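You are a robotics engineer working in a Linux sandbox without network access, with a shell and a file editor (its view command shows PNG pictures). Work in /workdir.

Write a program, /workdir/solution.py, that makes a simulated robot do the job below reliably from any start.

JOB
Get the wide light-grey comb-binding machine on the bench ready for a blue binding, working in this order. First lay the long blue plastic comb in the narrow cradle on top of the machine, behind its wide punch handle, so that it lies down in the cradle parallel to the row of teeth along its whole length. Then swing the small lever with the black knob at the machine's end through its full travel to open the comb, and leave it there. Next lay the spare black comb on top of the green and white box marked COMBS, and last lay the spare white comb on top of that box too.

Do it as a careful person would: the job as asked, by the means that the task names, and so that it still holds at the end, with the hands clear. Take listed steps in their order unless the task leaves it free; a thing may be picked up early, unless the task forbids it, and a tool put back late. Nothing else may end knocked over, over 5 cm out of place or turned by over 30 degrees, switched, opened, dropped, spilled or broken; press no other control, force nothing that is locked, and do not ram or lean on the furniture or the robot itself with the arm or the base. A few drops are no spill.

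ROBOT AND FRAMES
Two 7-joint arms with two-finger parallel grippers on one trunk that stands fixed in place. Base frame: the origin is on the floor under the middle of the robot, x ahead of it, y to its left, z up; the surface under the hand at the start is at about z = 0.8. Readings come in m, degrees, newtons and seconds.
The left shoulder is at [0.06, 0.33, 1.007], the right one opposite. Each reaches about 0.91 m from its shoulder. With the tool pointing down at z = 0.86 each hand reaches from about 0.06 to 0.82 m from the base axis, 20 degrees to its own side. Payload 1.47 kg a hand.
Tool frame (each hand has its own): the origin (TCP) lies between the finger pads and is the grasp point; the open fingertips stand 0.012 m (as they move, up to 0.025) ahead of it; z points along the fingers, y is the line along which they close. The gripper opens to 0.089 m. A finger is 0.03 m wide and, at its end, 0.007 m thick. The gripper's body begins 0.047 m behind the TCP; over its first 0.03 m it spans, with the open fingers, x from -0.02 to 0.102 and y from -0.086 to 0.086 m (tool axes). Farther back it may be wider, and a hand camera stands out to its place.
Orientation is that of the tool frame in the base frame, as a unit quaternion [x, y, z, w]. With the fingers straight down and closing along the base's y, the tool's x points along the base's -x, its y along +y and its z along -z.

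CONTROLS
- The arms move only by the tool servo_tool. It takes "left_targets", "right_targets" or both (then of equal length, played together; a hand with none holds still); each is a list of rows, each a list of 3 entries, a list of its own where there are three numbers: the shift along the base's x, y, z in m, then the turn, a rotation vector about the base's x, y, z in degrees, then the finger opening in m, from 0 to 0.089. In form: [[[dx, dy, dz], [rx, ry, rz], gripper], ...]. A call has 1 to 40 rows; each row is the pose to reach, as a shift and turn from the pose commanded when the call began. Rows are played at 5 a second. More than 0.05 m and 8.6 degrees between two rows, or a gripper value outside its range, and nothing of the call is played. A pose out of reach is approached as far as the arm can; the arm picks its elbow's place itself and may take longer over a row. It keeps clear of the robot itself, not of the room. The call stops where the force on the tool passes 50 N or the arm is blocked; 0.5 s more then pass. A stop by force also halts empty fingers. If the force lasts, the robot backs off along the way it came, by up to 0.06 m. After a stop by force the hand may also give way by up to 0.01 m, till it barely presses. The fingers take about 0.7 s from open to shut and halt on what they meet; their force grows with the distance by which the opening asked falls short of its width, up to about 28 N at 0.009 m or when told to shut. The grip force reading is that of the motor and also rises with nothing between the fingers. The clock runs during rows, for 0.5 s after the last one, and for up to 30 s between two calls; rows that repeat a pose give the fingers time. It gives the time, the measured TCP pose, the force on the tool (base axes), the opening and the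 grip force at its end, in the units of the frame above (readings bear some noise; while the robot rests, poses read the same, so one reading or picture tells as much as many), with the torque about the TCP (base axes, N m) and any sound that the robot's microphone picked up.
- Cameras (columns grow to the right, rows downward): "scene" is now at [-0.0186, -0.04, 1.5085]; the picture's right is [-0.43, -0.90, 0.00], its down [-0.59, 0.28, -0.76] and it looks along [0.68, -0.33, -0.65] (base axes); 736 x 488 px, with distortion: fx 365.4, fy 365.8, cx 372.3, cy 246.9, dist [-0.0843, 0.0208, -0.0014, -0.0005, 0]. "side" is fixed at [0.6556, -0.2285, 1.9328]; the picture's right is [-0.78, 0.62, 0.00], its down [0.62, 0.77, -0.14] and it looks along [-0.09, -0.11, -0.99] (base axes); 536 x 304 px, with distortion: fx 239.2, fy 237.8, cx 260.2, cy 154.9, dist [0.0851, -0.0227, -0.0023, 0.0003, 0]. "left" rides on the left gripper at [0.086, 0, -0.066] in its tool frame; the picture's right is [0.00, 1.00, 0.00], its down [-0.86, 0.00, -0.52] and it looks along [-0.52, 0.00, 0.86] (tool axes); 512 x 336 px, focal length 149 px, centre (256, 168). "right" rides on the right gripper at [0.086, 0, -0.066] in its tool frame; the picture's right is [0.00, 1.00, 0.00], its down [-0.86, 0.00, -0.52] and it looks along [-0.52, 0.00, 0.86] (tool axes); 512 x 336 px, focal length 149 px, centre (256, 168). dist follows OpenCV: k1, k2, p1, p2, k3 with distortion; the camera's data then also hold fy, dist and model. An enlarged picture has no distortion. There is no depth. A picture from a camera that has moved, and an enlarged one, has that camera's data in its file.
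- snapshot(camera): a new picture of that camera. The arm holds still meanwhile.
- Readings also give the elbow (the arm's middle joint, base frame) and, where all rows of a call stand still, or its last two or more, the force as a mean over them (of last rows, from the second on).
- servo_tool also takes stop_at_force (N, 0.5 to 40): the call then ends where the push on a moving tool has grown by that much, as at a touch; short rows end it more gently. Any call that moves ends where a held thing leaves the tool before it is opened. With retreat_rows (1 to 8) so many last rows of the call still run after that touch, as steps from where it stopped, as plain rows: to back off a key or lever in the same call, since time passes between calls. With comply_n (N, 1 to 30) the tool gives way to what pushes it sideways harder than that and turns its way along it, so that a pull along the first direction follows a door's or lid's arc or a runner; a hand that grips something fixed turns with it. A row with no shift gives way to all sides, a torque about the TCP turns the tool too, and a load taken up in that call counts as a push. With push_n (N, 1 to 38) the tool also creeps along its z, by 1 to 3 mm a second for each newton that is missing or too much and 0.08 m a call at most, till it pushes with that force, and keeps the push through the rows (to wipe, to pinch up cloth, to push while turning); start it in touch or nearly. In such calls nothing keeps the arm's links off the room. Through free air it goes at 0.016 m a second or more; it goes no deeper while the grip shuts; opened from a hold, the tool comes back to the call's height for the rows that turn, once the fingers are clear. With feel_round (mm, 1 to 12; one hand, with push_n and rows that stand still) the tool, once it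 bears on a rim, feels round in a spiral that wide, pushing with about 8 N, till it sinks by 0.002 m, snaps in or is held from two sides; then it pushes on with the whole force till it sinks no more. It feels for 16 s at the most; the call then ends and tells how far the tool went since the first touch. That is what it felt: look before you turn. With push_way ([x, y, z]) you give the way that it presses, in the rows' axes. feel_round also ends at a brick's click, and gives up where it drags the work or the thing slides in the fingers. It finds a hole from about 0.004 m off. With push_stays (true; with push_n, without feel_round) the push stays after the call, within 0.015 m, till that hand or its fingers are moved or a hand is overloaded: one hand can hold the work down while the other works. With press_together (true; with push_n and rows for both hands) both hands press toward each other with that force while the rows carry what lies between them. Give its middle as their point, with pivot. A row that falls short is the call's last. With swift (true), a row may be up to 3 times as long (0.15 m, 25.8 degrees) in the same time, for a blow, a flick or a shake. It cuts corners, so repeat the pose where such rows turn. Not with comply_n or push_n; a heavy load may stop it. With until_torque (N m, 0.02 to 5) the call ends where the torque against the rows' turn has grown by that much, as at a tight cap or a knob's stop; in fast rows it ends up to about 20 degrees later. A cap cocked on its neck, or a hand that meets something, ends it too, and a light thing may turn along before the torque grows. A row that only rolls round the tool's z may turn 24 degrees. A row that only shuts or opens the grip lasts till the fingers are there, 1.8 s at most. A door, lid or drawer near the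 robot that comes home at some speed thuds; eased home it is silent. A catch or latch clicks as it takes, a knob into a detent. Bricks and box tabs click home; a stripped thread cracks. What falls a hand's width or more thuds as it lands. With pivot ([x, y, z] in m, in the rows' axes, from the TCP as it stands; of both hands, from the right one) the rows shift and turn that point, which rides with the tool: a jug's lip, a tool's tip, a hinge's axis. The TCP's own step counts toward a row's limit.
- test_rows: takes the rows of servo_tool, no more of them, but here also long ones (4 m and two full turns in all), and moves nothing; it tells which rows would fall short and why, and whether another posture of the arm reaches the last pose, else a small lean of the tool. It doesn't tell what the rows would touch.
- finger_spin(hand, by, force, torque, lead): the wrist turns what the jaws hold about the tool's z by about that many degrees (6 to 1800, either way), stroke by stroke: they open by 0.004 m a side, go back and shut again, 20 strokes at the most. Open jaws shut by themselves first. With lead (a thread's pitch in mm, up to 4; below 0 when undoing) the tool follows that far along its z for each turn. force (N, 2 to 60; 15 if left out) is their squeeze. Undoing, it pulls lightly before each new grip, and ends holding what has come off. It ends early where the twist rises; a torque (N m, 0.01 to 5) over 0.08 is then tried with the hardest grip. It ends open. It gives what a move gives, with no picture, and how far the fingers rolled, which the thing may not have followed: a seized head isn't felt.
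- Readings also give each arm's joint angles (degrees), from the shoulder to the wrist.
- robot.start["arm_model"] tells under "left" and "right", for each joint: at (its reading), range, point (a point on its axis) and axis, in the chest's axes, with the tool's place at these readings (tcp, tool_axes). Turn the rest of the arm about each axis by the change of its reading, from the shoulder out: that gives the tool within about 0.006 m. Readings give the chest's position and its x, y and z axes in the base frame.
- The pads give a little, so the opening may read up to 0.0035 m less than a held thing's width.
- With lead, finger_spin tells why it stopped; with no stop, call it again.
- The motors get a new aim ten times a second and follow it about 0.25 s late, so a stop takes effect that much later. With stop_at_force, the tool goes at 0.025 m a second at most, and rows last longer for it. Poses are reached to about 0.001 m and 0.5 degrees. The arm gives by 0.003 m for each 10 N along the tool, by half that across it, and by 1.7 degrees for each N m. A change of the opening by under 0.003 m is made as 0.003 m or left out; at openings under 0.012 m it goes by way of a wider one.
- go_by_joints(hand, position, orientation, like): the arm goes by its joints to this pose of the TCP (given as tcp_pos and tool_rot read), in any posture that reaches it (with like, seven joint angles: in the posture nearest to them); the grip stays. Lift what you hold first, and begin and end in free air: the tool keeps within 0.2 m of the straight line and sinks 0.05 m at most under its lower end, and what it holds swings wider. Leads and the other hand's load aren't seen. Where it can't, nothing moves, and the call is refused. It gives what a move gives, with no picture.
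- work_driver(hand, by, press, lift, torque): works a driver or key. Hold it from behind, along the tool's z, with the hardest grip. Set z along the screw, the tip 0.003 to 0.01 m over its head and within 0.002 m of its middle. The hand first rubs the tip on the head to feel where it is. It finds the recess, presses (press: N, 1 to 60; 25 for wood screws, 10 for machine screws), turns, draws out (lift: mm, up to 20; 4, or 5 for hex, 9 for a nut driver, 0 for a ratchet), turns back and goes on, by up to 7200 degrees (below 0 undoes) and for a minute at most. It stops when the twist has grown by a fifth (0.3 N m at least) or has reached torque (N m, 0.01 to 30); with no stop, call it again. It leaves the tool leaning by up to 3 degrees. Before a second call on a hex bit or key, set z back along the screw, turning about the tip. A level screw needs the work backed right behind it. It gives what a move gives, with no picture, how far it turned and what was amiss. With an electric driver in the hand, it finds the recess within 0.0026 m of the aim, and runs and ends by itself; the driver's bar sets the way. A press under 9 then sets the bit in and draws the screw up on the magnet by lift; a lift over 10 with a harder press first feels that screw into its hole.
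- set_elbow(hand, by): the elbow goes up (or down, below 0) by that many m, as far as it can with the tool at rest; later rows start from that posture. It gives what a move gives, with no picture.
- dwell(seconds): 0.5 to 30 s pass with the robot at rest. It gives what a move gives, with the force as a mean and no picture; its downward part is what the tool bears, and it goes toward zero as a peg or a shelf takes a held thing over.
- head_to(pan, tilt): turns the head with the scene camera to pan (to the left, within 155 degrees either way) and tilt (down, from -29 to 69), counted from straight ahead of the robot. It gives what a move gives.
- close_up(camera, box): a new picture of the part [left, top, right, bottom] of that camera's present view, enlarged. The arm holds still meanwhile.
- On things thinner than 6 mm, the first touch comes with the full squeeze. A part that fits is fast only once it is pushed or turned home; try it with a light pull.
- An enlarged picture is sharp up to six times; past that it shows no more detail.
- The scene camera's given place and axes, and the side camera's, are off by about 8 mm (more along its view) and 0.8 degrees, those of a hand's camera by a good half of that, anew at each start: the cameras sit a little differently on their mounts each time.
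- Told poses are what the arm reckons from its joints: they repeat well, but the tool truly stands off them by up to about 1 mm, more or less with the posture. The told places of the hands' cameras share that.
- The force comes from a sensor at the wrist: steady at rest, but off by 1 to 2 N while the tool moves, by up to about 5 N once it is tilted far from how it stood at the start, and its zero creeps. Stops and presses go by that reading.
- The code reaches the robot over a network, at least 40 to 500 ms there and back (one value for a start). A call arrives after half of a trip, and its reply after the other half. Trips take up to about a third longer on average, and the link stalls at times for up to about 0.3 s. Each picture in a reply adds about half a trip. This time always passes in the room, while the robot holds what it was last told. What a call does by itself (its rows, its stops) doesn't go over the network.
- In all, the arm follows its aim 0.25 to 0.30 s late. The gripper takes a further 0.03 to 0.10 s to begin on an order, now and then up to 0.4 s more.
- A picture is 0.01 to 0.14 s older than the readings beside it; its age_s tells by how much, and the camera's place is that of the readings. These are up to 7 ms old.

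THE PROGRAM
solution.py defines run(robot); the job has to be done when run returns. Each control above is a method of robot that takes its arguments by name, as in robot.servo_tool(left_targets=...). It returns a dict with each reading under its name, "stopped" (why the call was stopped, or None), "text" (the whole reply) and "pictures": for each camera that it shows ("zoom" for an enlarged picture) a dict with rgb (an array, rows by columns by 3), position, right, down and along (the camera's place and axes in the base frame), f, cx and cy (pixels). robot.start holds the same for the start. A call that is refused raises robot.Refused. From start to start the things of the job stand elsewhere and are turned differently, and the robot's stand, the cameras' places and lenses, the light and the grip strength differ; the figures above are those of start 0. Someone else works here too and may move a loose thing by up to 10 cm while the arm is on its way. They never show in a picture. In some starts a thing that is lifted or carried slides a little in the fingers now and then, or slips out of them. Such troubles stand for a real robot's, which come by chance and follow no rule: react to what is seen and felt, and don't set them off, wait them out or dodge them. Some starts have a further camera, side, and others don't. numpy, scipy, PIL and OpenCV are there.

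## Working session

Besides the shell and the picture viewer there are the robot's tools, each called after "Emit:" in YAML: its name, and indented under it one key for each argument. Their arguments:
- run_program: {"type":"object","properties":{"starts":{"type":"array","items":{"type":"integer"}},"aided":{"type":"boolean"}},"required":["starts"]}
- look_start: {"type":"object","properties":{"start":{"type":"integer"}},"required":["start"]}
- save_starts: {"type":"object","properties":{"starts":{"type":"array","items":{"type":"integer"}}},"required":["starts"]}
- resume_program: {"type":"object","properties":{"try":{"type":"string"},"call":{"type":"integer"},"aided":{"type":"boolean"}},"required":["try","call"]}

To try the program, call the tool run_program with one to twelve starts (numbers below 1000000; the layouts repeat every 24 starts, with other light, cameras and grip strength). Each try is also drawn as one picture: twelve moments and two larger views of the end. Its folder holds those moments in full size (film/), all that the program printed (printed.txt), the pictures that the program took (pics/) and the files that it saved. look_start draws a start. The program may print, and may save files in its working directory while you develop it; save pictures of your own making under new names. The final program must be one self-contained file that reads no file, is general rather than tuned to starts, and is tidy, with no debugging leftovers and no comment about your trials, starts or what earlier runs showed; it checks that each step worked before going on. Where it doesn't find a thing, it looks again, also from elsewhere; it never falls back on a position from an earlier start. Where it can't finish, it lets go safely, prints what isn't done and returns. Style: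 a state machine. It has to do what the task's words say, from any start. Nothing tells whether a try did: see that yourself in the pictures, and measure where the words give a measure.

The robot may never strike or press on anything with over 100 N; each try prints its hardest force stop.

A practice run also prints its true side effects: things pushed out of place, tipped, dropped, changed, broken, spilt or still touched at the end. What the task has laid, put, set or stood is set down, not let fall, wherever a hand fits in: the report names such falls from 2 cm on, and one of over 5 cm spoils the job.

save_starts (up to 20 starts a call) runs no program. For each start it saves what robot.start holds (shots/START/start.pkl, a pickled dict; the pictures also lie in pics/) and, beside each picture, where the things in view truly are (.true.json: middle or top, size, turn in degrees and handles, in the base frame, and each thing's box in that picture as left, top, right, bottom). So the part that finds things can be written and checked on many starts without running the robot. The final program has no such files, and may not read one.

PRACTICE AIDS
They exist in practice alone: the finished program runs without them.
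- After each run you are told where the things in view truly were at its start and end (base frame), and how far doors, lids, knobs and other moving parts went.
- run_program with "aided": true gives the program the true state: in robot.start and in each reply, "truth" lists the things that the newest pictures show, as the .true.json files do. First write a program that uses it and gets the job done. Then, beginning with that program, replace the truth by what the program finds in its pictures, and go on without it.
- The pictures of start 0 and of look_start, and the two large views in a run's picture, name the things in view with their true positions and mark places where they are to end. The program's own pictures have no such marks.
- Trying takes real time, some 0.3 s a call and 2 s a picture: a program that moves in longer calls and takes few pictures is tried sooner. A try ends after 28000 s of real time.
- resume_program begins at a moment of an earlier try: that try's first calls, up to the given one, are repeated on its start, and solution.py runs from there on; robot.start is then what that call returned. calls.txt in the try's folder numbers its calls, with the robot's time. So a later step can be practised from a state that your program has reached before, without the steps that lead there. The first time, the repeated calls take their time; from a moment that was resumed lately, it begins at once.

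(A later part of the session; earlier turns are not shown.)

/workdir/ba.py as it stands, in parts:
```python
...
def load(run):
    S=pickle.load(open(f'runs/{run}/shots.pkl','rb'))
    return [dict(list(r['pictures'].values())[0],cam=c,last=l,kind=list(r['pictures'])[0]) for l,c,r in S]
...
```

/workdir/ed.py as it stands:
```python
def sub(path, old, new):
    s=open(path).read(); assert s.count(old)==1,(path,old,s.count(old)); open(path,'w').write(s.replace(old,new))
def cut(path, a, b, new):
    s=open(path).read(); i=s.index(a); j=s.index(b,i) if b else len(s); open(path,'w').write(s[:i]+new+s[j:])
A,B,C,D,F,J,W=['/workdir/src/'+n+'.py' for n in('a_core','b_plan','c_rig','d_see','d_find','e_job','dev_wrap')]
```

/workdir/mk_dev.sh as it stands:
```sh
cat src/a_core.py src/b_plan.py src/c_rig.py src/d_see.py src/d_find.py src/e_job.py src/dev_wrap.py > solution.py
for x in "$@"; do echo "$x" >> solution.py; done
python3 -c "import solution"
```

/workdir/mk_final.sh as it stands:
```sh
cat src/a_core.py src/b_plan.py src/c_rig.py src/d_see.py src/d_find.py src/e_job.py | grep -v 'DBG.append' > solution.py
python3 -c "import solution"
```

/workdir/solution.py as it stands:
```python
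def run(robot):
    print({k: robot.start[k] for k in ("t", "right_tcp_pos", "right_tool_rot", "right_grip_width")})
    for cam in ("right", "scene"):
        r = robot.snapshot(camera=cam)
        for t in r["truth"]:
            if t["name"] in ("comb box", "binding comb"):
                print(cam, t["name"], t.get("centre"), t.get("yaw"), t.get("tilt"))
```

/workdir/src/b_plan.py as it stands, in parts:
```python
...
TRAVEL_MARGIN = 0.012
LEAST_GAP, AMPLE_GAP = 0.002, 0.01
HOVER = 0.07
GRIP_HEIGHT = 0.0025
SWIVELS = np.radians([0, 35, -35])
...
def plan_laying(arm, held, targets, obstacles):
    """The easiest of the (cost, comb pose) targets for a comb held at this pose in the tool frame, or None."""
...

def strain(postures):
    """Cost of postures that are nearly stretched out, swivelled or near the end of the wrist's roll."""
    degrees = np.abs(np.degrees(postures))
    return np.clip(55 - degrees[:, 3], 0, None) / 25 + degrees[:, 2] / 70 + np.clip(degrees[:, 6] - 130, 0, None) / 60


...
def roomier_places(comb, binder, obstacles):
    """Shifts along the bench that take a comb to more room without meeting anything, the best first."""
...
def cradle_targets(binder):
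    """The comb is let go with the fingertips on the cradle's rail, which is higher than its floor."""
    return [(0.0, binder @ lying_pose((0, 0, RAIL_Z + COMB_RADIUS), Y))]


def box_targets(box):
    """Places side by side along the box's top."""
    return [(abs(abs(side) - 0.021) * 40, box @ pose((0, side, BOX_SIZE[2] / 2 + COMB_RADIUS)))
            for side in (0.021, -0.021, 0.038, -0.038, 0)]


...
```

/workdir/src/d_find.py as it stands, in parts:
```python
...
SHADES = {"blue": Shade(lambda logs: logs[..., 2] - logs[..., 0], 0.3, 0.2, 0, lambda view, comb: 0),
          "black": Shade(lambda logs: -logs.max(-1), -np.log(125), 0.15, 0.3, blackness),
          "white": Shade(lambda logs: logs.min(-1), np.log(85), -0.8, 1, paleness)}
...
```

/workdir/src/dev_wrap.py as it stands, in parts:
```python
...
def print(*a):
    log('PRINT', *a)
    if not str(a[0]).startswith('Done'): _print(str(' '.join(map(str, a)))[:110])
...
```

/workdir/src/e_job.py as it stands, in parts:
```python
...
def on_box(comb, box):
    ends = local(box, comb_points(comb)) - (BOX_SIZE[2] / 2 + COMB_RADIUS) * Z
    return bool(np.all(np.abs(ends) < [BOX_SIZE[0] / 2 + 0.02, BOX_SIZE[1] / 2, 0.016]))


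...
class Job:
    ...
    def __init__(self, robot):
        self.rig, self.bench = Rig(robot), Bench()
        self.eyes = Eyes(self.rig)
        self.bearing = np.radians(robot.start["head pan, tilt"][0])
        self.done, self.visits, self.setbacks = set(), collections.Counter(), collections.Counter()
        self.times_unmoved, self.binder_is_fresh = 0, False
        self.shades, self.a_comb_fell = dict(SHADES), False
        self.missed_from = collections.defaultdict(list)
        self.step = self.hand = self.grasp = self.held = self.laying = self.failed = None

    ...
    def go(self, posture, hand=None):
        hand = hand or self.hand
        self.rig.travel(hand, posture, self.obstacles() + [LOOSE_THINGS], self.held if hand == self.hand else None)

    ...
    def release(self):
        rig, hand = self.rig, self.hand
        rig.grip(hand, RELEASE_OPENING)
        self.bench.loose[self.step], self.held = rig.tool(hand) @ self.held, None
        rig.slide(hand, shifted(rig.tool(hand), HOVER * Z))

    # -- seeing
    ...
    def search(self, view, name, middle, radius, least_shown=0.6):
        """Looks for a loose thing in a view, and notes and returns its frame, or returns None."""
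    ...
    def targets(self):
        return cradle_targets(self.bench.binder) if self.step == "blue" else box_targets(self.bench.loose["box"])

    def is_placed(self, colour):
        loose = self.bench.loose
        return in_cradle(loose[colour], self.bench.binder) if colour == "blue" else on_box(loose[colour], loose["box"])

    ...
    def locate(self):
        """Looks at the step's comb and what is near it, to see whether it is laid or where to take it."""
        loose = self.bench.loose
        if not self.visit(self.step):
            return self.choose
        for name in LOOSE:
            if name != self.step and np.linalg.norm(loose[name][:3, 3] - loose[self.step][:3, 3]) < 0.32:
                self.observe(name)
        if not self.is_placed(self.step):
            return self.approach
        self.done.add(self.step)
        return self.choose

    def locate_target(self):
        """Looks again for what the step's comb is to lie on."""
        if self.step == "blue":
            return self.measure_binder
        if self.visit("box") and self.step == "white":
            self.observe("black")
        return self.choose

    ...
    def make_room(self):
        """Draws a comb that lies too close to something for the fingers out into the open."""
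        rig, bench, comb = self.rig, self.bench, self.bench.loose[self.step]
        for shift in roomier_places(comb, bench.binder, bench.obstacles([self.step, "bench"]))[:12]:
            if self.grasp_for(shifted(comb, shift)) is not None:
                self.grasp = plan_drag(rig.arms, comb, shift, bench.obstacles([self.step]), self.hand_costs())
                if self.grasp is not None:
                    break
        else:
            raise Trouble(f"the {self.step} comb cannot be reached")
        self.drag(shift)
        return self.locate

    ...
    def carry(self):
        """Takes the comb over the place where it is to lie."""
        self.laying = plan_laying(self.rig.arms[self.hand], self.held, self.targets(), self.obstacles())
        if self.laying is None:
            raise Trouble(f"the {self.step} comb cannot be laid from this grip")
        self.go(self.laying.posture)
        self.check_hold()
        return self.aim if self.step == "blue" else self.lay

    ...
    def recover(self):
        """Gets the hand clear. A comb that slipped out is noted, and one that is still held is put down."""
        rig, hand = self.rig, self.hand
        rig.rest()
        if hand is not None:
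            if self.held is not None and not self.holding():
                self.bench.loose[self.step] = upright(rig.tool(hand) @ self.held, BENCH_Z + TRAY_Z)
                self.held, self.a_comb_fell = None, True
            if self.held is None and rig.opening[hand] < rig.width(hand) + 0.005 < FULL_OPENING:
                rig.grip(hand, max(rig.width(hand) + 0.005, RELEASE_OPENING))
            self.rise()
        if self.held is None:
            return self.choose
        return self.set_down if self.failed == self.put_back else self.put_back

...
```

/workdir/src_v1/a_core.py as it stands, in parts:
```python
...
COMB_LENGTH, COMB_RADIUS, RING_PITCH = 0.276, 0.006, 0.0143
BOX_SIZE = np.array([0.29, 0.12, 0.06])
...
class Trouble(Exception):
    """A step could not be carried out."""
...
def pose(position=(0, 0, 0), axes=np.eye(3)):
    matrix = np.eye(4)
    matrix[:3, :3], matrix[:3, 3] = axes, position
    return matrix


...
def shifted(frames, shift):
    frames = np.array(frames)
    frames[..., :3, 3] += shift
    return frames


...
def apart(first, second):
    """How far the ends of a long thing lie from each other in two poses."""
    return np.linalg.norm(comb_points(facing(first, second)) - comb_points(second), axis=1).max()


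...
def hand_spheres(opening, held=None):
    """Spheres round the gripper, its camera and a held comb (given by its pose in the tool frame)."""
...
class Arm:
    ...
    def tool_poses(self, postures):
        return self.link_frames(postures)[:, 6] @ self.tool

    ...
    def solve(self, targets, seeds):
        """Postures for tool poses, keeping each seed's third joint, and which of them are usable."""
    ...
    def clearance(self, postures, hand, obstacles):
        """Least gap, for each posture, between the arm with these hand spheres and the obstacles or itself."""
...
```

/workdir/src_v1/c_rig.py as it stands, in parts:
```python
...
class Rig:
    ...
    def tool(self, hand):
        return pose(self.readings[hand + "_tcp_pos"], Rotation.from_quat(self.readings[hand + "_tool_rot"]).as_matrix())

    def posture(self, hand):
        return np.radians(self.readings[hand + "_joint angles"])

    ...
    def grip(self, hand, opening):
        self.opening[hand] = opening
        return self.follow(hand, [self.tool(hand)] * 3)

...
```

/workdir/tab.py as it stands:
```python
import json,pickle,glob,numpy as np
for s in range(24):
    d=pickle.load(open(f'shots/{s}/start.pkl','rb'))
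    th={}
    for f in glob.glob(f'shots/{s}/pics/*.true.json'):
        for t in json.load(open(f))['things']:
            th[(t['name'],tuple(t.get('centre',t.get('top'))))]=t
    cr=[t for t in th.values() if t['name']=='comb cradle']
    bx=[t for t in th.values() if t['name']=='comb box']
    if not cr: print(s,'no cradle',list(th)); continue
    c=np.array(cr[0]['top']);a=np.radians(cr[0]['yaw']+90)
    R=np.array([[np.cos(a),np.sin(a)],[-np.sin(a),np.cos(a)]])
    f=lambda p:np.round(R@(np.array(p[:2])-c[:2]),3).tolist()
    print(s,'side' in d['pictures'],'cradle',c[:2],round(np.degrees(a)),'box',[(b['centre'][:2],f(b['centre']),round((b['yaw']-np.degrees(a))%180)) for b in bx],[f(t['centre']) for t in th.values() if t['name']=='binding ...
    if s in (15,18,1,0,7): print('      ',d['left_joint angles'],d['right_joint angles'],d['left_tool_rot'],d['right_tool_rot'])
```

```bash
cd /workdir
sh mk_final.sh; python3 - <<'E'
import glob,re,collections
rows=[]
for p in sorted(glob.glob('runs/0[12]*/log.txt')):
    L=open(p).read().split('\n')
    g=None;state=None
    for i,l in enumerate(L):
        m=re.search(r"plan_grasp #\d+ \('(\w+)', ([\d.]+), ([-\d.]+), \[([-\d.]+),",l)
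        if m: g=(float(m[3]),float(m[4]))
        m=re.match(r"STATE (\w+) (\w+)",l)
        if m:
            state=(m[1],m[2])
            if m[1] in('lay',) and g:
                seg=[]
                for k in L[i+1:i+14]:
                    if k.startswith('STATE'): break
                    seg.append(k)
                f=[k.split()[1] for k in seg if k.startswith('  feel')]
                # tilt logged in aim
                tl=[re.search(r'tilt (\d+)',k)[1] for k in L[max(0,i-4):i] if 'TRUE' in k and m[2] in k]
                rows.append((p[5:-8],m[2],g,f,tl))
c=collections.Counter((r[1]=='blue',abs(r[2][0]),abs(r[2][1])) for r in rows)
for k in sorted(c):
    sel=[r for r in rows if (r[1]=='blue',abs(r[2][0]),abs(r[2][1]))==k]
    print(k,c[k],'feel',sorted(float(r[3][0]) for r in sel if r[3] and r[3][0]!='None')[-4:],'tilts',[r[4] for r in sel if r[4] and r[4]!=['0']])
E
```

```text
(False, 0.0, 0.0) 17 feel [0.6, 2.3, 2.5, 4.0] tilts []
(False, 0.0, 10.0) 1 feel [-0.2] tilts []
(False, 0.01, 20.0) 1 feel [-0.5] tilts []
(False, 0.04, 0.0) 26 feel [0.7, 3.3, 3.6, 4.3] tilts []
(False, 0.04, 10.0) 8 feel [0.5, 0.6, 0.7, 1.1] tilts []
(False, 0.05, 20.0) 6 feel [0.5, 0.7, 0.8, 1.5] tilts []
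(False, 0.06, 30.0) 9 feel [-0.8, -0.6, -0.4, 1.3] tilts []
(False, 0.07, 20.0) 1 feel [-0.8] tilts []
(False, 0.08, 10.0) 2 feel [-0.5, 0.3] tilts []
(False, 0.08, 20.0) 1 feel [-1.1] tilts []
(False, 0.1, 0.0) 2 feel [-0.3, 3.4] tilts []
(False, 0.11, 20.0) 4 feel [-0.8, -0.6, 0.0, 7.8] tilts []
(True, 0.0, 0.0) 34 feel [-1.3, -1.3, -1.0, -0.2] tilts [['1'], ['90']]
(True, 0.01, 20.0) 1 feel [-3.0] tilts [['180']]
```

```bash
cd /workdir && cp -r src src_v2 && cat > /tmp/e1.py <<'E'
from ed import *
sub(B, '''def strain(postures):''', '''def raised(arm, posture, hand, obstacles):
    """The posture with the tool higher by as much as a held comb may sag; if that is not free, the same posture."""
    postures, usable = arm.solve(shifted(arm.tool_poses(posture), SAG * Z), posture)
    return postures[0] if usable[0] and arm.clearance(postures, hand, obstacles)[0] > TRAVEL_MARGIN else posture


def strain(postures):''')
sub(B, '''HOVER = 0.07
''', '''HOVER, SAG = 0.07, 0.07
''')
sub(J, '''        self.shades, self.a_comb_fell = dict(SHADES), False
''', '''        self.shades, self.a_comb_fell, self.lies_as_fallen = dict(SHADES), False, set()
''')
sub(J, '''        self.bench.loose[self.step], self.held = rig.tool(hand) @ self.held, None
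''', '''        self.bench.loose[self.step], self.held = rig.tool(hand) @ self.held, None
        self.lies_as_fallen.discard(self.step)
''')
sub(J, '''        """Looks at the step's comb and what is near it, to see whether it is laid or where to take it."""
''', '''        """Looks at the step's comb and what is near it, to see whether it is laid or where to take it.

        A comb that has only fallen onto the box is taken up and laid; in the cradle the fingers cannot get at it.
        """
''')
sub(J, '''        if not self.is_placed(self.step):
            return self.approach
''', '''        if not self.is_placed(self.step) or self.step in self.lies_as_fallen - {"blue"}:
            return self.approach
''')
sub(J, '''                self.held, self.a_comb_fell = None, True
''', '''                self.held, self.a_comb_fell = None, True
                self.lies_as_fallen.add(self.step)
''')
sub(J, '''        """Draws a comb that lies too close to something for the fingers out into the open."""
        rig, bench, comb = self.rig, self.bench, self.bench.loose[self.step]
        for shift in roomier_places(comb, bench.binder, bench.obstacles([self.step, "bench"]))[:12]:
''', '''        """Draws a comb that lies too close to something for the fingers out into the open, though not off the box."""
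        rig, bench = self.rig, self.bench
        comb, box = bench.loose[self.step], bench.loose["box"]
        shifts = roomier_places(comb, bench.binder, bench.obstacles([self.step, "bench"]))
        if on_box(comb, box):
            shifts = [shift for shift in shifts if on_box(shifted(comb, shift), box)]
        for shift in shifts[:12]:
''')
sub(J, '''        """Takes the comb over the place where it is to lie."""
        self.laying = plan_laying(self.rig.arms[self.hand], self.held, self.targets(), self.obstacles())
        if self.laying is None:
            raise Trouble(f"the {self.step} comb cannot be laid from this grip")
''', '''        """Takes the comb over the place where it is to lie. Held off its middle it may sag, so then it goes up first."""
        arm, obstacles = self.rig.arms[self.hand], self.obstacles()
        self.laying = plan_laying(arm, self.held, self.targets(), obstacles)
        if self.laying is None:
            raise Trouble(f"the {self.step} comb cannot be laid from this grip")
        if abs(self.grasp.grip[0, 3]) > 0.025 and not on_box(self.bench.loose[self.step], self.bench.loose["box"]):
            self.go(raised(arm, self.rig.posture(self.hand), hand_spheres(0, self.held), obstacles))
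''')
E
PYTHONPATH=. python3 /tmp/e1.py && sh mk_final.sh && awk 'length>120' solution.py; python3 unused.py | grep -v "name _"; grep -n "^- \|pan" tab.py | head; python3 - <<'E'
import pickle,glob
for s in range(24):
    d=pickle.load(open(f'shots/{s}/start.pkl','rb')); print(s,d['head pan, tilt'][0],end='; ')
E
```

```text
        """Takes the comb over the place where it is to lie. Held off its middle it may sag, so then it goes up first."""
def run
0 -25.6; 1 17.2; 2 26.9; 3 24.3; 4 21.1; 5 25.0; 6 17.5; 7 39.2; 8 34.1; 9 21.8; 10 23.1; 11 45.6; 12 10.0; 13 -27.4; 14 30.7; 15 -54.4; 16 31.1; 17 11.7; 18 -59.3; 19 18.4; 20 22.7; 21 28.8; 22 20.6; 23 42.8; 
```

```bash
cd /workdir && cat > /tmp/e2.py <<'E'
from ed import *
sub(J, '''        """Takes the comb over the place where it is to lie. Held off its middle it may sag, so then it goes up first."""
''', '''        """Takes the comb over the place where it is to lie; up first if it is held off its middle and so may sag."""
''')
sub(J, '''        if abs(self.grasp.grip[0, 3]) > 0.025 and not on_box(self.bench.loose[self.step], self.bench.loose["box"]):
''', '''        if abs(self.grasp.grip[0, 3]) > 0.02:
''')
E
PYTHONPATH=. python3 /tmp/e2.py; tail -3 runs/024_start15/solution.py
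sh mk_dev.sh "SKIP = {'blue','lever'}" "SAB = {21.8:('drop','black','box',(0,0.02,0.1),0), -25.6:('drop','black','box',(0.02,0.0,0.1),12), 21.1:('drop','white','box',(0,0.004,0.1),0), -54.4:('drop','white','box',(0.01,-0.004,0.1),0)}"
```

```text
    return _put_back(self)
Job.lay, Job.put_back = lay, put_back
FAKE = {-54.4: dict(blue=1, black=1, white=1), 21.8: dict(blue=1, black=2, white=1), 21.1: dict(blue=2, white=2), -25.6: dict(blue=1, black=1)}
```

Emit:
run_program:
  starts: [9,0,4,15]
  aided: true

```text
start 9: the program ran to its end; ended at 384 s after 223 calls; force stops 0; side effects: comb black was dropped, not set down; binding comb was let fall 6 cm into its place; picture: runs/027_start9/film.png
truly, at the start (base frame, m): binding comb middle [0.33, 0.2, 0.806], turned 90.0 degrees; comb cradle top [0.65, 0.2, 0.875], turned -90.0 degrees; comb opening lever middle [0.64, 0.012, 0.928], turned to 0.0 degrees (shut 0.0, open 70.0); binding comb middle [0.52, 0.44, 0.806], turned 0.0 degrees; comb box middle [0.496, 0.563, 0.83], turned 1.0 degrees; binding comb middle [0.52, 0.48, 0.806], turned 0.0 degrees; comb binder lever middle [0.491, 0.2, 1.011], turned to -0.0 degrees (shut 0.0, open 55.0)
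truly, at the end (base frame, m): binding comb middle [0.33, 0.2, 0.806], turned 90.0 degrees; comb cradle top [0.65, 0.2, 0.875], turned -90.0 degrees; comb opening lever middle [0.64, 0.012, 0.928], turned to 0.0 degrees (shut 0.0, open 70.0); binding comb middle [0.496, 0.58, 0.866], turned 1.0 degrees; comb box middle [0.496, 0.563, 0.83], turned 1.0 degrees; binding comb middle [0.5, 0.537, 0.866], turned 1.0 degrees
truly, parts that move: comb opening lever turns from 0 (shut) to 70 (open) degrees: 0 at the start, 0 to 0 on the way, 0 at the end; comb binder lever turns from 0 (shut) to 55 (open) degrees: -0 at the start, -0 to -0 on the way, -0 at the end; sharpener crank turns from 0 (shut) to 360 (open) degrees: 0 at the start, 0 to 0 on the way, 0 at the end; check writer lever turns from 0 (shut) to 55 (open) degrees: -0 at the start, -0 to -0 on the way, -0 at the end; seal embosser lever turns from 0 (shut) to 55 (open) degrees: -0 at the start, -0 to -0 on the way, -0 at the end
carry: the black comb is not in the fingers
take: the white comb is not in the fingers

start 0: the program ran to its end; ended at 287 s after 151 calls; force stops 0; side effects: none; picture: runs/027_start0/film.png
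truly, at the start (base frame, m): binding comb middle [0.375, -0.375, 0.806], turned 45.0 degrees; comb cradle top [0.601, -0.601, 0.875], turned -135.0 degrees; comb opening lever middle [0.461, -0.727, 0.928], turned to 0.0 degrees (shut 0.0, open 70.0); binding comb middle [0.679, -0.339, 0.806], turned -45.0 degrees; comb box middle [0.731, -0.077, 0.83], turned -144.0 degrees; binding comb middle [0.707, -0.311, 0.806], turned -45.0 degrees; comb binder lever middle [0.489, -0.488, 1.011], turned to -0.0 degrees (shut 0.0, open 55.0)
truly, at the end (base frame, m): binding comb middle [0.375, -0.375, 0.806], turned 45.0 degrees; comb cradle top [0.601, -0.601, 0.875], turned -135.0 degrees; comb opening lever middle [0.461, -0.727, 0.928], turned to 0.0 degrees (shut 0.0, open 70.0); binding comb middle [0.715, -0.064, 0.866], turned 36.0 degrees; comb box middle [0.731, -0.077, 0.83], turned -144.0 degrees; binding comb middle [0.743, -0.095, 0.866], turned -144.0 degrees
truly, parts that move: comb opening lever turns from 0 (shut) to 70 (open) degrees: 0 at the start, 0 to 0 on the way, 0 at the end; comb binder lever turns from 0 (shut) to 55 (open) degrees: -0 at the start, -0 to -0 on the way, -0 at the end; check writer lever turns from 0 (shut) to 55 (open) degrees: -0 at the start, -0 to -0 on the way, -0 at the end; time stamp print bar slides from 0 (shut) to 2 (open) mm: -0 at the start, -0 to -0 on the way, -0 at the end
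carry: the black comb is not in the fingers

start 4: the program ran to its end; ended at 651 s after 344 calls; force stops 0; side effects: comb white was dropped, not set down; binding comb was let fall 5 cm into its place; picture: runs/027_start4/film.png
truly, at the start (base frame, m): binding comb middle [0.23, 0.05, 0.806], turned 90.0 degrees; comb cradle top [0.55, 0.05, 0.875], turned -90.0 degrees; comb opening lever middle [0.54, -0.138, 0.928], turned to 0.0 degrees (shut 0.0, open 70.0); binding comb middle [0.42, 0.29, 0.806], turned 0.0 degrees; comb box middle [0.289, 0.535, 0.83], turned 117.0 degrees; binding comb middle [0.42, 0.33, 0.806], turned 0.0 degrees; comb binder lever middle [0.391, 0.05, 1.011], turned to -0.0 degrees (shut 0.0, open 55.0); comb binder middle [0.435, 0.05, 0.846], turned -90.0 degrees; ink pad middle [0.486, -0.27, 0.808], turned -90.0 degrees; time stamp print bar middle [0.736, -0.32, 0.952], slid to -0.0 (shut 0.0, open 0.002); time stamp machine middle [0.701, -0.32, 0.875], turned -90.0 degrees
truly, at the end (base frame, m): binding comb middle [0.23, 0.05, 0.806], turned 90.0 degrees; comb cradle top [0.55, 0.05, 0.875], turned -90.0 degrees; comb opening lever middle [0.54, -0.138, 0.928], turned to 0.0 degrees (shut 0.0, open 70.0); binding comb middle [0.272, 0.525, 0.866], turned 117.0 degrees; comb box middle [0.289, 0.535, 0.83], turned 116.0 degrees; binding comb middle [0.298, 0.521, 0.866], turned 117.0 degrees
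truly, parts that move: comb opening lever turns from 0 (shut) to 70 (open) degrees: 0 at the start, 0 to 0 on the way, 0 at the end; comb binder lever turns from 0 (shut) to 55 (open) degrees: -0 at the start, -0 to -0 on the way, -0 at the end; time stamp print bar slides from 0 (shut) to 2 (open) mm: -0 at the start, -0 to -0 on the way, -0 at the end; sharpener crank turns from 0 (shut) to 360 (open) degrees: 0 at the start, 0 to 0 on the way, 0 at the end; check writer lever turns from 0 (shut) to 55 (open) degrees: -0 at the start, -0 to -0 on the way, -0 at the end
take: the fingers did not come down beside the comb
carry: the white comb is not in the fingers
take: the fingers did not come down beside the comb
approach: the white comb is not where it was
locate: tried too often
Not done: laying the white comb on the box

start 15: the program ran to its end; ended at 667 s after 349 calls; force stops 0; side effects: comb white was dropped, not set down; binding comb was let fall 6 cm into its place; picture: runs/027_start15/film.png
truly, at the start (base frame, m): binding comb middle [0.3, -0.53, 0.806], turned 0.0 degrees; comb cradle top [0.3, -0.85, 0.875], turned 180.0 degrees; comb opening lever middle [0.112, -0.84, 0.928], turned to 0.0 degrees (shut 0.0, open 70.0); binding comb middle [0.54, -0.72, 0.806], turned -90.0 degrees; comb box middle [0.672, -0.691, 0.83], turned 90.0 degrees; binding comb middle [0.58, -0.72, 0.806], turned -90.0 degrees; comb binder lever middle [0.3, -0.691, 1.011], turned to -0.0 degrees (shut 0.0, open 55.0); ink pad middle [-0.02, -0.786, 0.808], turned -180.0 degrees; time stamp print bar middle [-0.07, -1.036, 0.952], slid to -0.0 (shut 0.0, open 0.002); comb binder middle [0.3, -0.735, 0.846], turned 180.0 degrees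; rubber stamp middle [-0.15, -0.776, 0.839], turned 180.0 degrees; time stamp machine middle [-0.07, -1.001, 0.875], turned 180.0 degrees
truly, at the end (base frame, m): binding comb middle [0.3, -0.53, 0.806], turned 0.0 degrees; comb cradle top [0.3, -0.85, 0.875], turned 180.0 degrees; comb opening lever middle [0.112, -0.84, 0.928], turned to 0.0 degrees (shut 0.0, open 70.0); binding comb middle [0.651, -0.693, 0.866], turned -90.0 degrees; comb box middle [0.672, -0.691, 0.83], turned 90.0 degrees; binding comb middle [0.667, -0.691, 0.866], turned 89.0 degrees
truly, parts that move: comb opening lever turns from 0 (shut) to 70 (open) degrees: 0 at the start, 0 to 0 on the way, 0 at the end; comb binder lever turns from 0 (shut) to 55 (open) degrees: -0 at the start, -0 to -0 on the way, -0 at the end; time stamp print bar slides from 0 (shut) to 2 (open) mm: -0 at the start, -0 to -0 on the way, -0 at the end; check writer lever turns from 0 (shut) to 55 (open) degrees: -0 at the start, -0 to -0 on the way, -0 at the end; check writer ones slider slides from 0 (shut) to 108 (open) mm: 0 at the start, 0 to 0 on the way, 0 at the end; seal embosser lever turns from 0 (shut) to 55 (open) degrees: -0 at the start, -0 to -0 on the way, -0 at the end; bench window right crank turns from 0 (shut) to 1440 (open) degrees: 0 at the start, 0 to 0 on the way, 0 at the end; sharpener crank turns from 0 (shut) to 360 (open) degrees: 0 at the start, 0 to 0 on the way, 0 at the end
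carry: the white comb is not in the fingers
make_room: the white comb is not where it was
take: the fingers did not come down beside the comb
locate: tried too often
Not done: laying the white comb on the box
```

```bash
cd /workdir && for s in 9 0; do echo == $s; grep -v "^  \. " runs/027_start$s/log.txt | awk '/sabotage drop/{f=1} f' | cut -c1-170 | head -42; done
```

```text
== 9
PRINT sabotage drop True
PRINT carry: the black comb is not in the fingers
STATE recover black 100 
STATE locate black 106 
   TRUE black off [ -3.   0. -64.] tilt 0
  find_comb #11 ('black', [7.6, -2.6, 0.0, -0.6, 0.0]) comb[0.61,0.88,0.71,0.72] comb[0.33,0.95,0.08,0.01]
  find_comb #12 ('black', [3.0, -5.2, 0.0, -0.4, 0.0]) comb[0.62,0.92,0.6,1.26]
  find_box #13 [1.0, -3.7, 0.0, -0.2, 0.0] box[0.99,0.93,0.95]
  find_comb #14 ('white', [3.5, -4.3, 0.0, -0.2, 0.0]) comb[0.71,0.95,1.1,0.7] comb[0.26,0.75,0.09,0.45]
STATE approach black 121 
  plan_grasp #14 ('left', 0.0, 0.0, [0.0, 0.0]) 
  track_comb #15 [0.3, -1.9, 0.0, -0.5, 0.0] track[0.44,0.7,0.0,0.36] wave[0.74]
STATE take black 130 
  feel -3.0
  track_comb #16 [0.2, 0.4, 0.0, -0.5, 0.0] track[0.2,0.34,0.0,0.24] wave[0.31]
STATE carry black 150 
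STATE lay black 152 
  feel -0.9
  contrast 0.66
STATE locate black 168 
  find_comb #18 ('black', [5.5, 0.2, 0.0, -0.5, 0.0]) comb[0.66,0.92,0.76,1.04] comb[0.25,0.97,0.15,-0.39]
  find_box #19 [3.3, 1.4, 0.0, -0.6, 0.0] box[0.98,0.93,0.94] box[0.57,0.93,0.77]
  find_comb #20 ('white', [5.9, -0.3, 0.0, 0.1, 0.0]) comb[0.53,0.96,1.01,0.13] comb[0.25,0.87,0.13,0.41] comb[0.29,0.95,0.42,0.26]
STATE locate white 177 
  find_comb #21 ('white', [5.9, -0.0, 0.0, -0.1, 0.0]) comb[0.68,0.92,1.09,0.67]
  find_box #22 [2.8, 0.3, 0.0, -0.2, 0.0] box[0.95,0.87,0.93]
  find_comb #23 ('black', [5.6, -0.7, 0.0, -0.6, 0.0]) comb[0.57,0.86,0.56,0.76] comb[0.3,0.94,0.19,-0.21] comb[0.41,0.71,0.66,1.17]
STATE approach white 187 
  plan_grasp #23 None 
STATE make_room white 187 
  plan_grasp #23 ('left', 5.05, 0.11, [-20.0, 0.0]) 
  plan_drag #23 ('left', 1.87, 0.1, [0.0, 12.0]) 
  track_comb #24 [-0.5, -1.9, 0.0, 0.6, 0.0] track[0.14,0.24,0.95,0.37] wave[0.89]
  feel -1.2
STATE locate white 220 
   TRUE white off [  0. -18.   0.] tilt 0
  find_comb #25 ('white', [6.6, 0.5, 0.0, 0.1, 0.0]) comb[0.69,0.93,1.1,0.6] comb[0.28,0.6,0.14,0.46]
  find_box #26 [3.1, 0.3, 0.0, -0.2, 0.0] box[0.97,0.83,0.94]
  find_comb #27 ('black', None) comb[0.56,0.82,0.71,1.15] comb[0.28,0.94,0.11,-0.62] comb[0.32,0.59,0.7,0.67]
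STATE approach white 228 
  plan_grasp #27 ('left', 5.55, 0.11, [-20.0, 0.0]) 
  track_comb #28 [10.9, 1.1, 0.0, -0.1, 0.0] track[0.42,0.63,0.24,0.12] wave[0.97]
== 0
PRINT sabotage drop True
PRINT carry: the black comb is not in the fingers
STATE recover black 105 
STATE locate black 112 
   TRUE black off [ -3.  -6. -64.] tilt 0
  find_comb #11 ('black', [1.6, 1.2, 0.0, -0.1, 0.0]) comb[0.63,0.86,1.07,1.3]
  find_comb #12 ('black', [1.5, 1.0, 0.0, -0.1, 0.0]) comb[0.65,0.88,1.07,1.11] comb[0.51,0.85,0.89,0.91]
  find_box #13 [0.5, -0.5, 0.0, 0.1, 0.0] box[0.99,0.97,0.91]
  find_comb #14 ('white', None) comb[0.36,0.59,0.92,0.26] comb[0.27,0.57,0.27,0.29]
  find_comb #14 ('white', None) 
STATE approach black 128 
  plan_grasp #14 ('right', 0.4, -0.0, [10.0, 0.0]) 
  track_comb #15 [6.2, -0.2, 0.0, -0.6, 0.0] track[0.57,0.78,0.48,0.24] wave[1.01]
STATE take black 141 
  feel -2.9
  track_comb #16 [6.3, -1.1, 0.0, -0.3, 0.0] track[0.26,0.39,0.0,0.18] wave[0.91]
STATE carry black 162 
STATE lay black 165 
  feel -1.0
   TRUE black off [-5. -4.  1.] tilt 0
  contrast 0.87
STATE locate black 183 
  find_comb #18 ('black', [0.5, 0.8, 0.0, 0.5, 0.0]) comb[0.67,0.94,0.94,0.55]
  find_box #19 [1.6, -0.4, 0.0, 0.0, 0.0] box[0.95,0.93,0.88]
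  find_comb #20 ('white', None) comb[0.52,0.73,1.05,0.27]
  find_comb #20 ('white', None) comb[0.32,0.68,0.24,-1.34] comb[0.3,0.64,0.18,-1.48]
STATE locate white 193 
  find_comb #21 ('white', [-1.3, -0.1, 0.0, 0.1, 0.0]) comb[0.67,0.94,0.98,0.26] comb[0.37,0.92,0.81,0.35]
  find_box #22 None box[0.94,0.23,0.92] box[0.87,0.27,0.97] box[0.66,0.2,0.87] box[0.87,0.27,0.95]
  find_comb #23 ('black', None) 
STATE approach white 205 
  plan_grasp #23 ('right', 0.84, -0.0, [10.0, 0.0]) 
  track_comb #24 [-1.0, 1.4, 0.0, -0.2, 0.0] track[0.55,0.79,0.24,0.24] wave[1.04]
STATE take white 218 
  feel -2.5
  track_comb #25 [-0.8, 3.5, 0.0, 0.1, 0.0] track[0.24,0.42,0.0,0.3] wave[1.02]
STATE carry white 239 
STATE lay white 245 
  feel -0.4
  contrast 0.61
STATE locate white 263 
  find_comb #27 ('white', [-1.4, 4.5, 0.0, 0.6, 0.0]) comb[0.48,0.93,0.96,0.8] comb[0.41,0.91,0.51,0.4] comb[0.41,0.95,0.57,0.55] comb[0.25,0.82,0.56,0.48]
```

```bash
cd /workdir && for s in 4 15; do echo == $s; grep -v "^  \. " runs/027_start$s/log.txt | awk '/sabotage drop/{f=1} f' | grep -v "find_box\|'blue'\|'black'" | cut -c1-150 | head -70; done
```

```text
== 4
PRINT sabotage drop True
PRINT carry: the white comb is not in the fingers
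STATE recover white 216 
STATE locate white 222 
   TRUE white off [  1.   1. -64.] tilt 0
  find_comb #26 ('white', [-1.9, 0.3, 0.0, -0.4, 0.0]) comb[0.49,0.86,1.02,1.16]
  find_comb #27 ('white', [-4.2, -0.3, 0.0, -0.1, 0.0]) comb[0.63,0.94,1.0,1.33]
STATE approach white 238 
  plan_grasp #29 ('left', 2.48, 0.05, [-20.0, 0.0]) 
  track_comb #30 [-4.2, 2.7, 0.0, 0.4, 0.0] track[0.24,0.38,0.0,0.42] wave[0.41]
STATE take white 248 
  feel 9.3
PRINT take: the fingers did not come down beside the comb
STATE recover white 260 
STATE locate white 266 
  find_comb #31 ('white', [-1.6, 1.0, 0.0, -0.2, 0.0]) comb[0.67,0.94,0.97,1.04]
STATE approach white 274 
  plan_grasp #33 None 
STATE make_room white 274 
  plan_grasp #33 None 
  plan_grasp #33 None 
  plan_grasp #33 None 
  plan_grasp #33 ('left', 1.54, 0.0, [0.0, 0.0]) 
  plan_drag #33 ('left', 0.35, -0.0, [0.0, -12.0]) 
  track_comb #34 [-1.2, 3.1, 0.0, -0.9, 0.0] track[0.4,0.57,0.0,0.36] wave[1.11]
  feel -1.4
STATE locate white 310 
   TRUE white off [ 1. -5.  0.] tilt 0
  find_comb #35 ('white', [0.3, 0.2, 0.0, -0.5, 0.0]) comb[0.66,0.94,0.99,0.93]
STATE approach white 319 
  plan_grasp #37 None 
STATE make_room white 319 
  plan_grasp #37 None 
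  plan_grasp #37 None 
  plan_grasp #37 None 
  plan_grasp #37 ('left', 2.76, -0.08, [10.0, 0.0]) 
  plan_drag #37 ('left', 0.43, -0.0, [0.0, -12.0]) 
  track_comb #38 [-0.5, 2.1, 0.0, -1.0, 0.0] track[0.38,0.57,0.0,0.3] wave[0.95]
  feel -1.2
STATE locate white 355 
   TRUE white off [ 1. -3.  0.] tilt 0
  find_comb #39 ('white', [1.8, 0.4, 0.0, -0.1, 0.0]) comb[0.65,0.95,0.96,1.06]
STATE approach white 364 
  plan_grasp #41 None 
STATE make_room white 364 
  plan_grasp #41 None 
  plan_grasp #41 None 
  plan_grasp #41 None 
  plan_grasp #41 ('left', 2.78, 0.02, [-30.0, 0.0]) 
  plan_drag #41 ('left', 0.37, -0.0, [0.0, -12.0]) 
  track_comb #42 [-0.5, 2.9, 0.0, -1.3, 0.0] track[0.39,0.57,0.0,0.54] wave[0.96]
  feel -1.3
STATE locate white 399 
  find_comb #43 ('white', [0.4, 1.6, 0.0, -0.2, 0.0]) comb[0.69,0.95,1.11,1.3]
STATE approach white 407 
  plan_grasp #45 None 
STATE make_room white 407 
  plan_grasp #45 None 
  plan_grasp #45 None 
  plan_grasp #45 None 
  plan_grasp #45 ('left', 1.55, 0.0, [0.0, 0.0]) 
  plan_drag #45 ('left', 0.35, -0.0, [0.0, -12.0]) 
  track_comb #46 [-0.4, 3.4, 0.0, -1.2, 0.0] track[0.38,0.57,0.0,0.42] wave[0.95]
  feel -1.3
STATE locate white 443 
   TRUE white off [ 2. -2.  0.] tilt 0
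  find_comb #47 ('white', [1.4, 2.1, 0.0, -0.2, 0.0]) comb[0.68,0.95,0.96,1.22]
STATE approach white 452 
  plan_grasp #49 None 
STATE make_room white 452 
== 15
PRINT sabotage drop True
REFUSED go_by_joints it found no way there; nothing moved [-34.003  18.401   2.2    53.504  -2.    109.508 -33.802] [ -23.   52.    0.   31.   -9.   9
PRINT carry: the white comb is not in the fingers
STATE recover white 228 
STATE locate white 234 
   TRUE white off [ -0.   2. -64.] tilt 0
  find_comb #25 ('white', [-0.2, -2.0, 0.0, -0.2, 0.0]) comb[0.57,0.79,1.1,0.94] comb[0.51,0.83,0.9,0.91]
  find_comb #26 ('white', [-0.1, -2.6, 0.0, 0.5, 0.0]) comb[0.62,0.87,1.09,0.82]
STATE approach white 250 
  plan_grasp #28 None 
STATE make_room white 250 
  plan_grasp #28 None 
  plan_grasp #28 None 
  plan_grasp #28 None 
  plan_grasp #28 None 
  plan_grasp #28 None 
  plan_grasp #28 ('right', 2.4, 0.05, [-20.0, 0.0]) 
  plan_drag #28 ('right', 0.21, 0.0, [0.0, -12.0]) 
  track_comb #29 [-0.5, -0.2, 0.0, 1.3, 0.0] track[0.37,0.54,0.0,0.43] wave[1.03]
  feel -0.6
STATE locate white 287 
  find_comb #30 ('white', [-0.8, -2.8, 0.0, 0.8, 0.0]) comb[0.67,0.95,1.08,0.85] comb[0.39,0.91,0.72,0.07] comb[0.3,0.7,1.02,0.59]
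STATE approach white 295 
  plan_grasp #32 None 
STATE make_room white 295 
  plan_grasp #32 None 
  plan_grasp #32 None 
  plan_grasp #32 ('right', 3.96, 0.12, [-30.0, 0.0]) 
  plan_drag #32 ('right', 0.87, -0.0, [0.0, -12.0]) 
  track_comb #33 [0.6, -1.0, 0.0, 0.0, 0.0] track[0.36,0.54,0.0,0.36] wave[0.92]
  feel -0.6
STATE locate white 328 
   TRUE white off [-6.  2.  0.] tilt 0
  find_comb #34 ('white', [2.0, -3.0, 0.0, 0.2, 0.0]) comb[0.6,0.87,1.04,0.75] comb[0.29,0.93,0.69,0.67]
STATE approach white 336 
  plan_grasp #36 None 
STATE make_room white 336 
  plan_grasp #36 None 
  plan_grasp #36 None 
  plan_grasp #36 None 
  plan_grasp #36 None 
  plan_grasp #36 None 
  plan_grasp #36 None 
  plan_grasp #36 None 
  plan_grasp #36 None 
  plan_grasp #36 None 
  plan_grasp #36 ('right', 2.23, 0.05, [-20.0, 0.0]) 
  plan_drag #36 ('right', 0.24, -0.0, [0.0, -12.0]) 
  track_comb #37 [0.4, -0.9, 0.0, -1.1, 0.0] track[0.37,0.54,0.0,0.54] wave[1.0]
  feel -0.9
STATE locate white 374 
  find_comb #38 ('white', [-1.1, -2.1, 0.0, 0.4, 0.0]) comb[0.58,0.88,0.96,0.75] comb[0.29,0.88,0.82,0.55]
STATE approach white 382 
  plan_grasp #40 None 
STATE make_room white 382 
  plan_grasp #40 None 
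  plan_grasp #40 None 
  plan_grasp #40 None 
  plan_grasp #40 None 
  plan_grasp #40 None 
  plan_grasp #40 None 
  plan_grasp #40 None 
  plan_grasp #40 None 
  plan_grasp #40 None 
  plan_grasp #40 ('right', 2.22, 0.05, [-20.0, 0.0]) 
  plan_drag #40 ('right', 0.23, -0.0, [0.0, -12.0]) 
  track_comb #41 [0.8, 0.6, 0.0, -1.8, 0.0] track[0.36,0.54,0.0,0.78] wave[0.92]
  feel -0.6
STATE locate white 418 
  find_comb #42 ('white', [-0.7, -2.9, 0.0, 0.1, 0.0]) comb[0.6,0.88,1.02,0.8]
```

```bash
cd /workdir && cat > /tmp/e3.py <<'E'
from ed import *
sub(J, '''        shifts = roomier_places(comb, bench.binder, bench.obstacles([self.step, "bench"]))
        if on_box(comb, box):
            shifts = [shift for shift in shifts if on_box(shifted(comb, shift), box)]
''', '''        support = "box" if on_box(comb, box) else "bench"
        shifts = roomier_places(comb, bench.binder, bench.obstacles([self.step, support]))
        shifts = [shift for shift in shifts if support == "bench" or on_box(shifted(comb, shift), box)]
''')
sub(J, '''        return cradle_targets(self.bench.binder) if self.step == "blue" else box_targets(self.bench.loose["box"])
''', '''        if self.step == "blue":
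            return cradle_targets(self.bench.binder)
        return box_targets(self.bench.loose["box"], self.bench.loose[self.step])
''')
sub(B, '''def box_targets(box):
    """Places side by side along the box's top."""
    return [(abs(abs(side) - 0.021) * 40, box @ pose((0, side, BOX_SIZE[2] / 2 + COMB_RADIUS)))
            for side in (0.021, -0.021, 0.038, -0.038, 0)]
''', '''def box_targets(box, comb):
    """Places side by side along the box's top; for a comb that fell there, rather those away from where it lies."""
    places = [(side, box @ pose((0, side, BOX_SIZE[2] / 2 + COMB_RADIUS))) for side in (0.021, -0.021, 0.038, -0.038, 0)]
    return [(40 * abs(abs(side) - 0.021) + 150 * max(0.035 - apart(spot, comb), 0), spot) for side, spot in places]
''')
E
PYTHONPATH=. python3 /tmp/e3.py
sh mk_dev.sh "SKIP = {'blue','lever'}" "SAB = {21.8:('drop','black','box',(0,0.02,0.1),0), -25.6:('drop','white','box',(0.0,-0.021,0.1),0), 21.1:('drop','white','box',(0,0.004,0.1),0), -54.4:('drop','white','box',(0.01,-0.004,0.1),0)}"
```

```text
(no output)
```

Emit:
run_program:
  starts: [9,0,4,15]
  aided: true

```text
start 9: the program ran to its end; ended at 302 s after 174 calls; force stops 0; side effects: comb black was dropped, not set down; binding comb was let fall 6 cm into its place; picture: runs/028_start9/film.png
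truly, at the start (base frame, m): binding comb middle [0.33, 0.2, 0.806], turned 90.0 degrees; comb cradle top [0.65, 0.2, 0.875], turned -90.0 degrees; comb opening lever middle [0.64, 0.012, 0.928], turned to 0.0 degrees (shut 0.0, open 70.0); binding comb middle [0.52, 0.44, 0.806], turned 0.0 degrees; comb box middle [0.496, 0.563, 0.83], turned 1.0 degrees; binding comb middle [0.52, 0.48, 0.806], turned 0.0 degrees; comb binder lever middle [0.491, 0.2, 1.011], turned to -0.0 degrees (shut 0.0, open 55.0)
truly, at the end (base frame, m): binding comb middle [0.33, 0.2, 0.806], turned 90.0 degrees; comb cradle top [0.65, 0.2, 0.875], turned -90.0 degrees; comb opening lever middle [0.64, 0.012, 0.928], turned to 0.0 degrees (shut 0.0, open 70.0); binding comb middle [0.497, 0.538, 0.866], turned 1.0 degrees; comb box middle [0.496, 0.563, 0.83], turned 1.0 degrees; binding comb middle [0.512, 0.585, 0.866], turned -179.0 degrees
truly, parts that move: comb opening lever turns from 0 (shut) to 70 (open) degrees: 0 at the start, 0 to 0 on the way, 0 at the end; comb binder lever turns from 0 (shut) to 55 (open) degrees: -0 at the start, -0 to -0 on the way, -0 at the end; sharpener crank turns from 0 (shut) to 360 (open) degrees: 0 at the start, 0 to 0 on the way, 0 at the end; check writer lever turns from 0 (shut) to 55 (open) degrees: -0 at the start, -0 to -0 on the way, -0 at the end; seal embosser lever turns from 0 (shut) to 55 (open) degrees: -0 at the start, -0 to -0 on the way, -0 at the end
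carry: the black comb is not in the fingers

start 0: the program ran to its end; ended at 273 s after 145 calls; force stops 0; side effects: none; picture: runs/028_start0/film.png
truly, at the start (base frame, m): binding comb middle [0.375, -0.375, 0.806], turned 45.0 degrees; comb cradle top [0.601, -0.601, 0.875], turned -135.0 degrees; comb opening lever middle [0.461, -0.727, 0.928], turned to 0.0 degrees (shut 0.0, open 70.0); binding comb middle [0.679, -0.339, 0.806], turned -45.0 degrees; comb box middle [0.731, -0.077, 0.83], turned -144.0 degrees; binding comb middle [0.707, -0.311, 0.806], turned -45.0 degrees; comb binder lever middle [0.489, -0.488, 1.011], turned to -0.0 degrees (shut 0.0, open 55.0)
truly, at the end (base frame, m): binding comb middle [0.375, -0.375, 0.806], turned 45.0 degrees; comb cradle top [0.601, -0.601, 0.875], turned -135.0 degrees; comb opening lever middle [0.461, -0.727, 0.928], turned to 0.0 degrees (shut 0.0, open 70.0); binding comb middle [0.742, -0.098, 0.866], turned 36.0 degrees; comb box middle [0.731, -0.077, 0.83], turned -144.0 degrees; binding comb middle [0.72, -0.06, 0.866], turned -144.0 degrees
truly, parts that move: comb opening lever turns from 0 (shut) to 70 (open) degrees: 0 at the start, 0 to 0 on the way, 0 at the end; comb binder lever turns from 0 (shut) to 55 (open) degrees: -0 at the start, -0 to -0 on the way, -0 at the end; check writer lever turns from 0 (shut) to 55 (open) degrees: -0 at the start, -0 to -0 on the way, -0 at the end; time stamp print bar slides from 0 (shut) to 2 (open) mm: -0 at the start, -0 to -0 on the way, -0 at the end
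take: the black comb is not where it was

start 4: the program ran to its end; ended at 732 s after 404 calls; force stops 0; side effects: comb white was dropped, not set down; binding comb was let fall 6 cm into its place; picture: runs/028_start4/film.png
truly, at the start (base frame, m): binding comb middle [0.23, 0.05, 0.806], turned 90.0 degrees; comb cradle top [0.55, 0.05, 0.875], turned -90.0 degrees; comb opening lever middle [0.54, -0.138, 0.928], turned to 0.0 degrees (shut 0.0, open 70.0); binding comb middle [0.42, 0.29, 0.806], turned 0.0 degrees; comb box middle [0.289, 0.535, 0.83], turned 117.0 degrees; binding comb middle [0.42, 0.33, 0.806], turned 0.0 degrees; comb binder lever middle [0.391, 0.05, 1.011], turned to -0.0 degrees (shut 0.0, open 55.0); comb binder middle [0.435, 0.05, 0.846], turned -90.0 degrees; ink pad middle [0.486, -0.27, 0.808], turned -90.0 degrees; time stamp print bar middle [0.736, -0.32, 0.952], slid to -0.0 (shut 0.0, open 0.002); time stamp machine middle [0.701, -0.32, 0.875], turned -90.0 degrees
truly, at the end (base frame, m): binding comb middle [0.23, 0.05, 0.806], turned 90.0 degrees; comb cradle top [0.55, 0.05, 0.875], turned -90.0 degrees; comb opening lever middle [0.54, -0.138, 0.928], turned to 0.0 degrees (shut 0.0, open 70.0); binding comb middle [0.272, 0.522, 0.866], turned 116.0 degrees; comb box middle [0.289, 0.535, 0.83], turned 117.0 degrees; binding comb middle [0.281, 0.532, 0.866], turned 116.0 degrees
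truly, parts that move: comb opening lever turns from 0 (shut) to 70 (open) degrees: 0 at the start, 0 to 0 on the way, 0 at the end; comb binder lever turns from 0 (shut) to 55 (open) degrees: -0 at the start, -0 to -0 on the way, -0 at the end; time stamp print bar slides from 0 (shut) to 2 (open) mm: -0 at the start, -0 to -0 on the way, -0 at the end; sharpener crank turns from 0 (shut) to 360 (open) degrees: 0 at the start, 0 to 0 on the way, 0 at the end; check writer lever turns from 0 (shut) to 55 (open) degrees: -0 at the start, -0 to -0 on the way, -0 at the end
take: the black comb is not where it was
carry: the white comb is not in the fingers
make_room: the fingers did not come down on the comb
take: the white comb is not in the fingers
take: the white comb is not in the fingers
take: the white comb is not in the fingers
take: the white comb is not in the fingers
take: the white comb is not in the fingers
take: the white comb is not in the fingers
take: the white comb is not in the fingers
take: the white comb is not in the fingers
locate: tried too often
Not done: laying the white comb on the box

start 15: the program ran to its end; ended at 655 s after 349 calls; force stops 0; side effects: comb white was dropped, not set down; binding comb was let fall 7 cm into its place; picture: runs/028_start15/film.png
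truly, at the start (base frame, m): binding comb middle [0.3, -0.53, 0.806], turned 0.0 degrees; comb cradle top [0.3, -0.85, 0.875], turned 180.0 degrees; comb opening lever middle [0.112, -0.84, 0.928], turned to 0.0 degrees (shut 0.0, open 70.0); binding comb middle [0.54, -0.72, 0.806], turned -90.0 degrees; comb box middle [0.672, -0.691, 0.83], turned 90.0 degrees; binding comb middle [0.58, -0.72, 0.806], turned -90.0 degrees; comb binder lever middle [0.3, -0.691, 1.011], turned to -0.0 degrees (shut 0.0, open 55.0); ink pad middle [-0.02, -0.786, 0.808], turned -180.0 degrees; time stamp print bar middle [-0.07, -1.036, 0.952], slid to -0.0 (shut 0.0, open 0.002); comb binder middle [0.3, -0.735, 0.846], turned 180.0 degrees; rubber stamp middle [-0.15, -0.776, 0.839], turned 180.0 degrees; time stamp machine middle [-0.07, -1.001, 0.875], turned 180.0 degrees
truly, at the end (base frame, m): binding comb middle [0.3, -0.53, 0.806], turned 0.0 degrees; comb cradle top [0.3, -0.85, 0.875], turned 180.0 degrees; comb opening lever middle [0.112, -0.84, 0.928], turned to 0.0 degrees (shut 0.0, open 70.0); binding comb middle [0.653, -0.694, 0.866], turned -90.0 degrees; comb box middle [0.672, -0.691, 0.83], turned 90.0 degrees; binding comb middle [0.668, -0.678, 0.866], turned -90.0 degrees
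truly, parts that move: comb opening lever turns from 0 (shut) to 70 (open) degrees: 0 at the start, 0 to 0 on the way, 0 at the end; comb binder lever turns from 0 (shut) to 55 (open) degrees: -0 at the start, -0 to -0 on the way, -0 at the end; time stamp print bar slides from 0 (shut) to 2 (open) mm: -0 at the start, -0 to -0 on the way, -0 at the end; check writer lever turns from 0 (shut) to 55 (open) degrees: -0 at the start, -0 to -0 on the way, -0 at the end; bench window right lock lever turns from 0 (shut) to 140 (open) degrees: -0 at the start, -0 to -0 on the way, -0 at the end; bench window right crank turns from 0 (shut) to 1440 (open) degrees: 0 at the start, 0 to 0 on the way, 0 at the end; sharpener crank turns from 0 (shut) to 360 (open) degrees: 0 at the start, 0 to 0 on the way, 0 at the end
carry: the white comb is not in the fingers
locate: tried too often
Not done: laying the white comb on the box
```

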